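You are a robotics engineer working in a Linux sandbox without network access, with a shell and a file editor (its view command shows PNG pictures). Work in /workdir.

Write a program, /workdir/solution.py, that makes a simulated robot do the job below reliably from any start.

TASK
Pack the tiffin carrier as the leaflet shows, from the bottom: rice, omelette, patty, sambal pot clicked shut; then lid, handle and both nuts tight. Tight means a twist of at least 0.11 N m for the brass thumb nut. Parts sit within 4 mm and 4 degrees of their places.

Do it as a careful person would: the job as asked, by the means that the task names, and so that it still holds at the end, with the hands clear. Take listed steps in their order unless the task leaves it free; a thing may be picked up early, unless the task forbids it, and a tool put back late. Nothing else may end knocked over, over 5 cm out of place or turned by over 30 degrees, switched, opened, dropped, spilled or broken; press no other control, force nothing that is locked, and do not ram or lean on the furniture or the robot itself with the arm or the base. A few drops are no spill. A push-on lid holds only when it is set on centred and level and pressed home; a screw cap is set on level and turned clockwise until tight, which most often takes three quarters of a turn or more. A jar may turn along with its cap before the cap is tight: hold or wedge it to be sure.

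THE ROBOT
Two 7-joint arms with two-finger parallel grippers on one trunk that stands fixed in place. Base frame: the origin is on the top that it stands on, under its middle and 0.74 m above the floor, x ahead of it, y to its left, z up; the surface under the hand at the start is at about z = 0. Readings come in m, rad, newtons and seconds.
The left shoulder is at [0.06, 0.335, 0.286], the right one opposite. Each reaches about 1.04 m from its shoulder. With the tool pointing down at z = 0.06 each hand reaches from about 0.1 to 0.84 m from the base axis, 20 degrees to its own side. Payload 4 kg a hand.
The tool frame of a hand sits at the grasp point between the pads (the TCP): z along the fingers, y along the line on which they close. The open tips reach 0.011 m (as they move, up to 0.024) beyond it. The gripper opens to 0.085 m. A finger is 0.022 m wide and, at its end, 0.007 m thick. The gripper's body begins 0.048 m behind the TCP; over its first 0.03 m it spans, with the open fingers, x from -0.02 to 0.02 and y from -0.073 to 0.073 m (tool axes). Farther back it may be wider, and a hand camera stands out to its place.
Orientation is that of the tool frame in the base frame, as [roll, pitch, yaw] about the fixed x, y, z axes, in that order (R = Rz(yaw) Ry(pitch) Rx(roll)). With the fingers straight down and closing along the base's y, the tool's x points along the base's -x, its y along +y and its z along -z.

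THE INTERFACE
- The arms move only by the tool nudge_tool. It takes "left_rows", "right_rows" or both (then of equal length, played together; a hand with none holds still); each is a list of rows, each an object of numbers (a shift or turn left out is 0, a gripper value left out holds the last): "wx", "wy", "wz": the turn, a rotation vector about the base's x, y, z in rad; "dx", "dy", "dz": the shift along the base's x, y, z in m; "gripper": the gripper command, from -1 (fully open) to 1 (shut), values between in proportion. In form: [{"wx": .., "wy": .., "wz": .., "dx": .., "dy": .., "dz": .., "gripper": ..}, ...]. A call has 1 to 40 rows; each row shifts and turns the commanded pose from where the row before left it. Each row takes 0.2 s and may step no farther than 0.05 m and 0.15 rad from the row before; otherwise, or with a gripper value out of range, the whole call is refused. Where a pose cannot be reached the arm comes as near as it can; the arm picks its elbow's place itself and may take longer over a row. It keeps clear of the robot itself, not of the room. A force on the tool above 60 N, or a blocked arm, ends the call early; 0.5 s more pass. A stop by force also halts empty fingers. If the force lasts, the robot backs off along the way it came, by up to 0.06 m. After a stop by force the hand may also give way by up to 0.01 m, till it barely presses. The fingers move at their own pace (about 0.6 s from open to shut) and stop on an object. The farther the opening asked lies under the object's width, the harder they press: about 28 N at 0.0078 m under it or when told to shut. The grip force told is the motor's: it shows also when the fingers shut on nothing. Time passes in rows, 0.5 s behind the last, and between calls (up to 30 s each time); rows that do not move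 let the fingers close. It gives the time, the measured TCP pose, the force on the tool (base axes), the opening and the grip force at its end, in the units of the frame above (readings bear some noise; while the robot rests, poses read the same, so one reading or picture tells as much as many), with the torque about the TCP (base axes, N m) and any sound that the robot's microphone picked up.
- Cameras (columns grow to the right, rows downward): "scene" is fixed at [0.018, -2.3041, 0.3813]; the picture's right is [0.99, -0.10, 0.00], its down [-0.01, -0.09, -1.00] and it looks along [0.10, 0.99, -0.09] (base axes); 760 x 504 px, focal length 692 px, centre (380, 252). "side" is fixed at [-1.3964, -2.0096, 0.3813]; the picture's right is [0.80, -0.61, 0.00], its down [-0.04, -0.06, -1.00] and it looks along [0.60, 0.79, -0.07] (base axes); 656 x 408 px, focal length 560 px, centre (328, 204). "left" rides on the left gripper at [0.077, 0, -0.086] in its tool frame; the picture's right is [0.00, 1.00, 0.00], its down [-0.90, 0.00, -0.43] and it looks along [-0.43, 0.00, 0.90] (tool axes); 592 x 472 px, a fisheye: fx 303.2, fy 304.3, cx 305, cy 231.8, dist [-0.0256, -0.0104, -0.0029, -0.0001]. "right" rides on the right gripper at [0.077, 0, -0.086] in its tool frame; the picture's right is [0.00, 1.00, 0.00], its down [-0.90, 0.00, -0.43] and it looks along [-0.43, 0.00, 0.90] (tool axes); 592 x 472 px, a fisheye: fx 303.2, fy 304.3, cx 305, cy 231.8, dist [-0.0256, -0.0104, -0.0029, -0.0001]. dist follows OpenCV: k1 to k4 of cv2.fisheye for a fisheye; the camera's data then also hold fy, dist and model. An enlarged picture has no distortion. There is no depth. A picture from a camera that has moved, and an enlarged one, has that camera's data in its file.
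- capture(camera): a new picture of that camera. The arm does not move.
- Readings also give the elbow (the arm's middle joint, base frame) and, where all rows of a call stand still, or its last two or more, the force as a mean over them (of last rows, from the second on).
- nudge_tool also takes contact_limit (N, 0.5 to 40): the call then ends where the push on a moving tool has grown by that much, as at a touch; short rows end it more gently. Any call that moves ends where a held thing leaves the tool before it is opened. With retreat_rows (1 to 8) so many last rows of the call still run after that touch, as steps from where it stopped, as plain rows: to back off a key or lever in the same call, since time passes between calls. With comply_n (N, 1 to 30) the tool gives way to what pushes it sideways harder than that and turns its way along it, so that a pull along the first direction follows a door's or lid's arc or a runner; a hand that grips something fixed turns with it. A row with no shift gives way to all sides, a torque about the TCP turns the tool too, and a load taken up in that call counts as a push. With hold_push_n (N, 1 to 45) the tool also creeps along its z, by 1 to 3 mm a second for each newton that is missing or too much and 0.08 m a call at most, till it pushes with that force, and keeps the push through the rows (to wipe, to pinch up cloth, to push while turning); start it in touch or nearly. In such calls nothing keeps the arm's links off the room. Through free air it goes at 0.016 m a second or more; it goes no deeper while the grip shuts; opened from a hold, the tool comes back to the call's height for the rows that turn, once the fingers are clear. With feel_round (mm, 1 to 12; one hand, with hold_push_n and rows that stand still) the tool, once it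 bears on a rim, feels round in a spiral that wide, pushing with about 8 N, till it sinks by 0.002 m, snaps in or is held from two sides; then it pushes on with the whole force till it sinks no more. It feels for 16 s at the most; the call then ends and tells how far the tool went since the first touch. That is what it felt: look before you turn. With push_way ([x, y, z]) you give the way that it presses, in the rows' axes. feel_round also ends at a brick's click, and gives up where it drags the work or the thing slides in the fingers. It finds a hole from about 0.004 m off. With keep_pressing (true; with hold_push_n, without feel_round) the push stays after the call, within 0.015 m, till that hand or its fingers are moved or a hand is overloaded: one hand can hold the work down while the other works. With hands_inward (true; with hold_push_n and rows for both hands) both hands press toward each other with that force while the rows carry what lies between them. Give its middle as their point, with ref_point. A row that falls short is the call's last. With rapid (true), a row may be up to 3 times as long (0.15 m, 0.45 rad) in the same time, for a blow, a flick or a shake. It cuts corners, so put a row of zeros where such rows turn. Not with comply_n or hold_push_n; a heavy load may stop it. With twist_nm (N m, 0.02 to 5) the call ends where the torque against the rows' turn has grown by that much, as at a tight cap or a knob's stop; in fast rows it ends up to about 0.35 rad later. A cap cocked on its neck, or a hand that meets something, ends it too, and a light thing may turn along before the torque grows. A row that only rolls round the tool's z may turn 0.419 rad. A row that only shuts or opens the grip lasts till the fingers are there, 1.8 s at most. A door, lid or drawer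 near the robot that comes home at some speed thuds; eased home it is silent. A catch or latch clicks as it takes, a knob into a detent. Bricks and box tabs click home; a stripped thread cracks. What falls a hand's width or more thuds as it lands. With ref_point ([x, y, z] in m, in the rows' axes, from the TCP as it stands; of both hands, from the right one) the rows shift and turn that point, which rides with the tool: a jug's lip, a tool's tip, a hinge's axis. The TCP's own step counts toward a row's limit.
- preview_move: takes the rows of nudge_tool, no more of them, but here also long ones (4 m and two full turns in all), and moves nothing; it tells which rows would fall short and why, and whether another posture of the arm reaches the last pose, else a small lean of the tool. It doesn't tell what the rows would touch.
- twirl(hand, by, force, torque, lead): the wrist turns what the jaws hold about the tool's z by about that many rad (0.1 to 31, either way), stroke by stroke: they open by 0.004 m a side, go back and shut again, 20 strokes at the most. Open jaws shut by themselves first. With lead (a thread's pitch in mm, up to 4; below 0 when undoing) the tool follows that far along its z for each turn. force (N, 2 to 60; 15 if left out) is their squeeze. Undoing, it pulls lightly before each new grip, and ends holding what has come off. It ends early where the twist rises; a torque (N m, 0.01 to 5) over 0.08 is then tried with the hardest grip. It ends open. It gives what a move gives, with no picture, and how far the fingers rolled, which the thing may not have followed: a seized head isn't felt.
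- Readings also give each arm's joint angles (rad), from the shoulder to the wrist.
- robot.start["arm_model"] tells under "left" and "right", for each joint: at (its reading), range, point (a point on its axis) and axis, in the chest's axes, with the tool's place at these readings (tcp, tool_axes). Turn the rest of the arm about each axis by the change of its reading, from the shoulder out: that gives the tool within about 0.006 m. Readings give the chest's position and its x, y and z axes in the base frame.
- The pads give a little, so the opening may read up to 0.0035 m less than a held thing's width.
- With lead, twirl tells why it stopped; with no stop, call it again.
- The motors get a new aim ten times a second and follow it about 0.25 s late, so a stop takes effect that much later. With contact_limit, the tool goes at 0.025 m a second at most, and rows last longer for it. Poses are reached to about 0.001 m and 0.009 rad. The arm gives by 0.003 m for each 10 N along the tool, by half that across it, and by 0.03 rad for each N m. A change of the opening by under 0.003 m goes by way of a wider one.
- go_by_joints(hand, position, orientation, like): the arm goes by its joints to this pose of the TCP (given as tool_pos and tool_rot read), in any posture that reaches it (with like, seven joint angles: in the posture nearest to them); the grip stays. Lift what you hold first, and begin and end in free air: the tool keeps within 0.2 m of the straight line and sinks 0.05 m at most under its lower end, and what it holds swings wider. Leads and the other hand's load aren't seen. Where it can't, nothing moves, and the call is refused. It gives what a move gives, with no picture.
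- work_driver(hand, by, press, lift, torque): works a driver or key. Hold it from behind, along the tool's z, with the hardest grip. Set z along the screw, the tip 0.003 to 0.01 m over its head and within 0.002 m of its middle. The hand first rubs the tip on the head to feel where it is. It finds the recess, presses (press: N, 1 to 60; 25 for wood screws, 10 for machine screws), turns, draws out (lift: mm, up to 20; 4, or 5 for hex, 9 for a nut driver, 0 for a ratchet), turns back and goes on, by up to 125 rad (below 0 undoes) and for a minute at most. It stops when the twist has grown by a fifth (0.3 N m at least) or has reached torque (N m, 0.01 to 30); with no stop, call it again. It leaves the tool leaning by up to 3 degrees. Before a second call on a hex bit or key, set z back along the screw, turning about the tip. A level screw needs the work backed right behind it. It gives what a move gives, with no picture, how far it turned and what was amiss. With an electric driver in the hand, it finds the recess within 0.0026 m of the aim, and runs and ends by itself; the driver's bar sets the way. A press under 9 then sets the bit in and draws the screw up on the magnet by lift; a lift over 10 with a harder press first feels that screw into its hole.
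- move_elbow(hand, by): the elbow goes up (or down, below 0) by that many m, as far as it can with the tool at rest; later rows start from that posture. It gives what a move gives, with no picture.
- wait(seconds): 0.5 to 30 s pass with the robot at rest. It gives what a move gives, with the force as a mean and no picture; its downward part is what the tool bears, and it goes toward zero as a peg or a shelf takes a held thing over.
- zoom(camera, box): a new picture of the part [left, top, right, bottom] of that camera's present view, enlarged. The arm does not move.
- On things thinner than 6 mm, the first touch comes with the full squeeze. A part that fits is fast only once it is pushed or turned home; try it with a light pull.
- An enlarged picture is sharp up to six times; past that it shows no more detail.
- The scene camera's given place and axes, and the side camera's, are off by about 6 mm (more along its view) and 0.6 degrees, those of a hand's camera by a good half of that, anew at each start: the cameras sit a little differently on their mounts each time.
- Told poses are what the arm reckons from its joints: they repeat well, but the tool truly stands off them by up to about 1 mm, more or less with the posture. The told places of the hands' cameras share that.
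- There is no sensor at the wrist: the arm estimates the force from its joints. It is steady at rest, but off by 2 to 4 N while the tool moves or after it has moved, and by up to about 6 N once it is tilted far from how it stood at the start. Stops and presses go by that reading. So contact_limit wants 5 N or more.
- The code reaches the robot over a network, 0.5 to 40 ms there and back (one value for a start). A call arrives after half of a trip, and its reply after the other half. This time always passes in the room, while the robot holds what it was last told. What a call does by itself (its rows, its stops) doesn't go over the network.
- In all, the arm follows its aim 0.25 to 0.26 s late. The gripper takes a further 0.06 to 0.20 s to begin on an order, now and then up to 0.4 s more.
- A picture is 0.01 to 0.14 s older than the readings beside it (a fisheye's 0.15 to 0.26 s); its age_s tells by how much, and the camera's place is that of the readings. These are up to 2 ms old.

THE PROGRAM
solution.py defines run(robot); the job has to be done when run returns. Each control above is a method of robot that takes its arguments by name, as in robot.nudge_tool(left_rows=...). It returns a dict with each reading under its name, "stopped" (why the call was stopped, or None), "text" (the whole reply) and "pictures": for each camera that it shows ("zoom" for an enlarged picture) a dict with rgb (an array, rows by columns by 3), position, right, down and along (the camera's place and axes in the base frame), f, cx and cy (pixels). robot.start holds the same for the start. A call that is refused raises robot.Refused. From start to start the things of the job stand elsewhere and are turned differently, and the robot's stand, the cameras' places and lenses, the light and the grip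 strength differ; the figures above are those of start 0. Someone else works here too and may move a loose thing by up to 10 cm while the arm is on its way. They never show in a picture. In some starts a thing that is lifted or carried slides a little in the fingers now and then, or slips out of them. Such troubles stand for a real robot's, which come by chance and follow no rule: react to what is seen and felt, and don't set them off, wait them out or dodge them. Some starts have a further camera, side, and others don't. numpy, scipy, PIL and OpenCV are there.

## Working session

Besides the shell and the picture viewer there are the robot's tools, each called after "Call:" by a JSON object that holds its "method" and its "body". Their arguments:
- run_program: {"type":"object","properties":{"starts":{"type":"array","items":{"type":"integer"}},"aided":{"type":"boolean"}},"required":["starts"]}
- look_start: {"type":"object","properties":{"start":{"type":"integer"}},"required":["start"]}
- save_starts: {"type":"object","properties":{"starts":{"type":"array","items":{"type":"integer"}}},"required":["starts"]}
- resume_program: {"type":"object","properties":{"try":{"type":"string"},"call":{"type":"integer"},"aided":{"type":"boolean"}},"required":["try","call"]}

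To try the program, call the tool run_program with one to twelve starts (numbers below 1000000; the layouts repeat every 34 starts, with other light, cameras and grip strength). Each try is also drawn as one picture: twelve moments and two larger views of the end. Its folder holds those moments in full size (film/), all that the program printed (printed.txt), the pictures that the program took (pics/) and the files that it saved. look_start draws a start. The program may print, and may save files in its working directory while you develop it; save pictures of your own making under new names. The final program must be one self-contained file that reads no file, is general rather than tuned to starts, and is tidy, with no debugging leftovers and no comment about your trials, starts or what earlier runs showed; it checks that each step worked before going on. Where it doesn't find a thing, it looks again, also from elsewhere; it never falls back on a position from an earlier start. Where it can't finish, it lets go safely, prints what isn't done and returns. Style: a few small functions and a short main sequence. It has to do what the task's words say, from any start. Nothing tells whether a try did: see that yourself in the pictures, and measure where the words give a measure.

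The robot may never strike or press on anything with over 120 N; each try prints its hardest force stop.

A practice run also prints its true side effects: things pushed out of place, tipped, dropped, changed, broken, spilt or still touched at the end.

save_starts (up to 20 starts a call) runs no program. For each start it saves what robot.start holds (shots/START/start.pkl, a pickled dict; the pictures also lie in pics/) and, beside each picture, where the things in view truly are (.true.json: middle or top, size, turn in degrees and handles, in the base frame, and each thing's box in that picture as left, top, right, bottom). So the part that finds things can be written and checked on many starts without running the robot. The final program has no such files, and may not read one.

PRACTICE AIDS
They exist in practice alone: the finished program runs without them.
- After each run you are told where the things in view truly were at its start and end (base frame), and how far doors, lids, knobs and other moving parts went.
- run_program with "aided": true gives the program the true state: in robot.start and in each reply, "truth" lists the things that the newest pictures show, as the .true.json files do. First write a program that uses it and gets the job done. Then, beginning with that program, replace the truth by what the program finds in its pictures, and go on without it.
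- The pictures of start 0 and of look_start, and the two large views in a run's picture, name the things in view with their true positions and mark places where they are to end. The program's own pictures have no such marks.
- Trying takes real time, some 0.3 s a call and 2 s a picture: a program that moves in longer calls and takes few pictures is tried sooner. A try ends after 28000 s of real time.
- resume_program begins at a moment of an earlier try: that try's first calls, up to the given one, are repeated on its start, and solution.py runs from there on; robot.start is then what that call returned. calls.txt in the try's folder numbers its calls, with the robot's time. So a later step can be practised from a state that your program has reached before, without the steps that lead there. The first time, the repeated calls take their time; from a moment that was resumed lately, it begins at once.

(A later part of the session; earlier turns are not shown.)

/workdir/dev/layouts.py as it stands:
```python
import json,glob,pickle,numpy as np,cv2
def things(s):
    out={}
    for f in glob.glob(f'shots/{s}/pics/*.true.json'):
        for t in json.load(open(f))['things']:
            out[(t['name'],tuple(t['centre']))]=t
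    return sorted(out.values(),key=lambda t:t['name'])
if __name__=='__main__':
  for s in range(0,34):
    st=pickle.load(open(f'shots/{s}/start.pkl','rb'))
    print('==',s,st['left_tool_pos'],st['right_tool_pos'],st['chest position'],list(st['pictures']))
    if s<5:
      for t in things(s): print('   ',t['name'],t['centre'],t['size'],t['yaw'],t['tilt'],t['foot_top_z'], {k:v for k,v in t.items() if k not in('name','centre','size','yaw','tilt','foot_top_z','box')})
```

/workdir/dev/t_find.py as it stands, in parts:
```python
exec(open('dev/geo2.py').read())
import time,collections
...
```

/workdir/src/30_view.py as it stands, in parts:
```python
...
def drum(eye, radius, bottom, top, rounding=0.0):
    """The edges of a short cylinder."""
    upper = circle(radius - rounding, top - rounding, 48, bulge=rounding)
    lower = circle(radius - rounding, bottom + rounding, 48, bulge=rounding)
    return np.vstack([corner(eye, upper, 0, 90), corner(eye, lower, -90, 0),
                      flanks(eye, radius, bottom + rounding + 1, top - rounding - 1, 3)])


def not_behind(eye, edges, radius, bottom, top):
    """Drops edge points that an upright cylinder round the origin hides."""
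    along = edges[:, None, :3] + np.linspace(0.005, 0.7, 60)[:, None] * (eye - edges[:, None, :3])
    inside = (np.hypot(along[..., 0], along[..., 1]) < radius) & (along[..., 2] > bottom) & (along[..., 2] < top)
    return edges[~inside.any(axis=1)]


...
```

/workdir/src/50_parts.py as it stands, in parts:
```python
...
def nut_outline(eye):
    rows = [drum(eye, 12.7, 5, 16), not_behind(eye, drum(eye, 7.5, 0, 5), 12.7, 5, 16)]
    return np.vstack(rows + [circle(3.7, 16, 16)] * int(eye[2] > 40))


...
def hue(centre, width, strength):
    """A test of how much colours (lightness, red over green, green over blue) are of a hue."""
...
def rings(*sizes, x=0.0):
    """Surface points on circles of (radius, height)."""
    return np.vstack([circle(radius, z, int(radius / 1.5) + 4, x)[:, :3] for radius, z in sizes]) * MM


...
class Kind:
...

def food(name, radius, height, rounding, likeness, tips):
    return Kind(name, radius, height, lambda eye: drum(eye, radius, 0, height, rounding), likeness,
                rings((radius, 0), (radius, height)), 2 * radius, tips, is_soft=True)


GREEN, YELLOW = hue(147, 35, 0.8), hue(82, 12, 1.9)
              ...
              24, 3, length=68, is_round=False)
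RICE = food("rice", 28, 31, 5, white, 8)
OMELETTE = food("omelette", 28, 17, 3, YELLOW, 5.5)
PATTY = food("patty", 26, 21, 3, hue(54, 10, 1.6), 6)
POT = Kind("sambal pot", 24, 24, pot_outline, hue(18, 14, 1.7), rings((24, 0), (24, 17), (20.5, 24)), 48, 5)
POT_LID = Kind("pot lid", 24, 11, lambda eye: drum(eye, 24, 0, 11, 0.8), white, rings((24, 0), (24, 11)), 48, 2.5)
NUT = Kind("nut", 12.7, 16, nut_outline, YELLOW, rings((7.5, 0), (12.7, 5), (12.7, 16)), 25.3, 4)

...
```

View /workdir/dev/a.png

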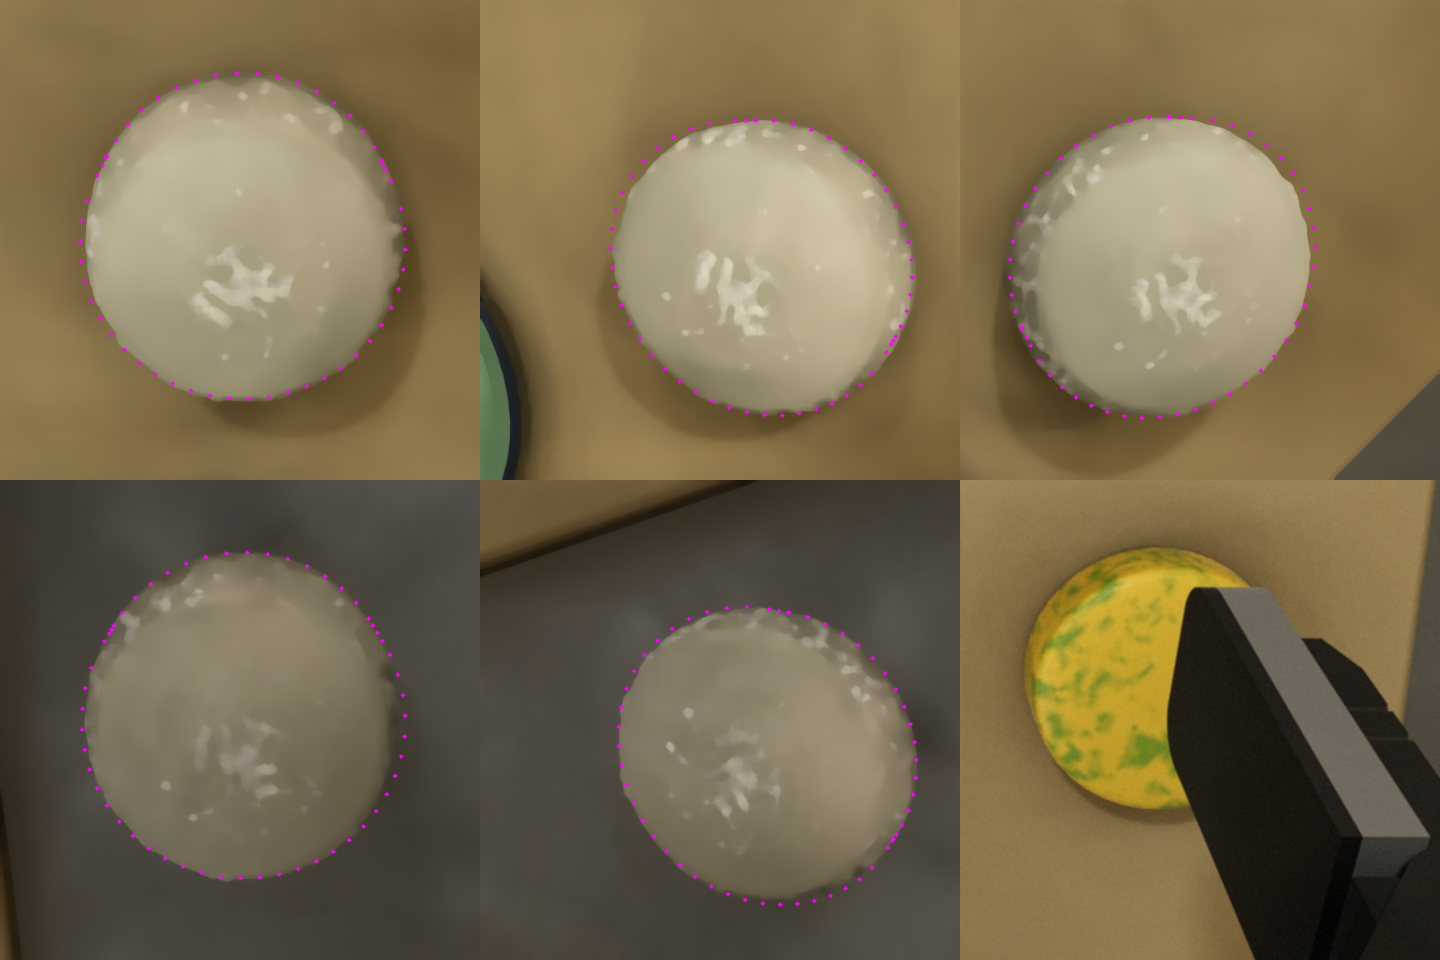

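```bash
cd /workdir; python - <<'E'
s=open('src/50_parts.py').read()
s=s.replace('''def food(name, radius, height, rounding, likeness, tips):
    return Kind(name, radius, height, lambda eye: drum(eye, radius, 0, height, rounding), likeness,
                rings((radius, 0), (radius, height)), 2 * radius, tips, is_soft=True)''','''def food(name, radius, height, likeness, span):
    return Kind(name, radius, height, lambda eye: drum(eye, radius, 0, height, 3), likeness,
                rings((radius, 0), (radius, height)), span, 6, is_soft=True)''')
s=s.replace('''RICE = food("rice", 28, 31, 5, white, 8)
OMELETTE = food("omelette", 28, 17, 3, YELLOW, 5.5)
PATTY = food("patty", 26, 21, 3, hue(54, 10, 1.6), 6)''','''RICE = food("rice", 28.2, 21.5, white, 56.5)
OMELETTE = food("omelette", 27.9, 16.7, YELLOW, 55.7)
PATTY = food("patty", 25.85, 20.7, hue(54, 10, 1.6), 51.7)''')
s=s.replace("drum(eye, 12.7, 5, 16), not_behind(eye, drum(eye, 7.5, 0, 5), 12.7, 5, 16)","drum(eye, 12.7, 4.5, 16), not_behind(eye, drum(eye, 7.5, 0, 4.5), 12.7, 4.5, 16)").replace("(12.7, 5), (12.7, 16))","(12.7, 4.5), (12.7, 16))")
open('src/50_parts.py','w').write(s)
E
for v in 1 2; do for r in "3, 2.5, 2, 1.5" "3, 2.5, 2.5"; do ( sed "s/exec(open('dev\/geo2.py').read())/exec(open('dev\/geo2.py').read()); exec(open('src\/60_scene.py').read().replace('middle))[:2]','middle))[:$v]').replace('(3, 2.5, 2, 1.5)','($r)'))/" dev/t_find.py > "/tmp/t_$v$r.py"; echo "== $v $r"; python "/tmp/t_$v$r.py" | grep -E "^(tin|lid|rice|pot lid|frame)" ) > "/tmp/o_$v$r.txt" & done; wait; done; cat /tmp/o_*.txt
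```

```text
== 1 3, 2.5, 2, 1.5
tin merit 0.68 1.06 margin [-0.22 -0.2  -0.05] err [1.26 0.13 0.33 0.18] [3.84 0.98 1.57 1.68]
lid merit 0.64 1.03 margin [-0.26  0.07  0.1 ] err [1.08 0.45 0.   0.22] [1.86 0.85 0.   1.04]
frame merit 1.04 1.17 margin [1.04 1.07 1.07] err [1.11 0.05 0.7  0.27] [2.67 0.1  5.15 0.52]
rice merit 0.88 1.19 margin [-0.05  0.02  0.13] err [0.97 5.24 0.   0.02] [7.57 5.84 0.   2.61]
pot lid merit 1.21 1.38 margin [0.2  0.21 0.27] err [0.89 0.48 0.   0.02] [2.17 0.73 0.   4.3 ]
== 1 3, 2.5, 2.5
tin merit 0.82 1.22 margin [-0.2  -0.13  0.06] err [1.11 0.08 0.28 0.12] [ 3.05  0.96 54.02  1.68]
lid merit 0.83 1.22 margin [-0.2   0.08  0.11] err [1.16 0.47 0.   0.14] [2.   0.84 0.   0.99]
frame merit 1.17 1.27 margin [1.17 1.18 1.21] err [1.12 0.05 0.45 0.16] [1.87 0.08 1.02 0.4 ]
rice merit 0.98 1.32 margin [-0.06  0.05  0.15] err [1.   5.25 0.   0.02] [7.51 5.82 0.   2.61]
pot lid merit 1.35 1.5 margin [0.2  0.24 0.28] err [1.01 0.48 0.   0.02] [2.39 0.81 0.   4.3 ]
== 2 3, 2.5, 2, 1.5
tin merit 0.68 1.06 margin [-0.09 -0.05  0.14] err [1.21 0.14 0.32 0.23] [3.33 1.62 3.95 1.7 ]
lid merit 0.67 0.98 margin [-0.21  0.06  0.07] err [1.6  0.55 0.   0.35] [2.31 0.87 0.   1.44]
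frame merit 1.02 1.11 margin [1.02 1.03 1.04] err [1.1  0.1  0.42 0.35] [1.65 0.29 1.19 0.6 ]
rice merit 0.93 1.14 margin [0.08 0.09 0.17] err [0.71 5.32 0.   0.05] [2.55 5.68 0.   2.66]
pot lid merit 1.09 1.24 margin [0.18 0.21 0.23] err [0.82 0.43 0.   0.1 ] [2.17 0.82 0.   4.24]
== 2 3, 2.5, 2.5
tin merit 0.82 1.21 margin [-0.02  0.01  0.21] err [1.11 0.1  0.28 0.14] [3.05 1.38 4.07 1.7 ]
lid merit 0.83 1.14 margin [-0.19  0.08  0.09] err [1.18 0.52 0.   0.27] [2.43 0.76 0.   1.28]
frame merit 1.15 1.23 margin [1.15 1.16 1.2 ] err [0.92 0.1  0.32 0.23] [1.53 0.24 1.12 0.53]
rice merit 1.05 1.28 margin [0.12 0.15 0.19] err [0.72 5.33 0.   0.03] [2.53 5.66 0.   2.65]
pot lid merit 1.23 1.36 margin [0.22 0.25 0.29] err [0.78 0.44 0.   0.07] [2.25 0.79 0.   4.23]
```

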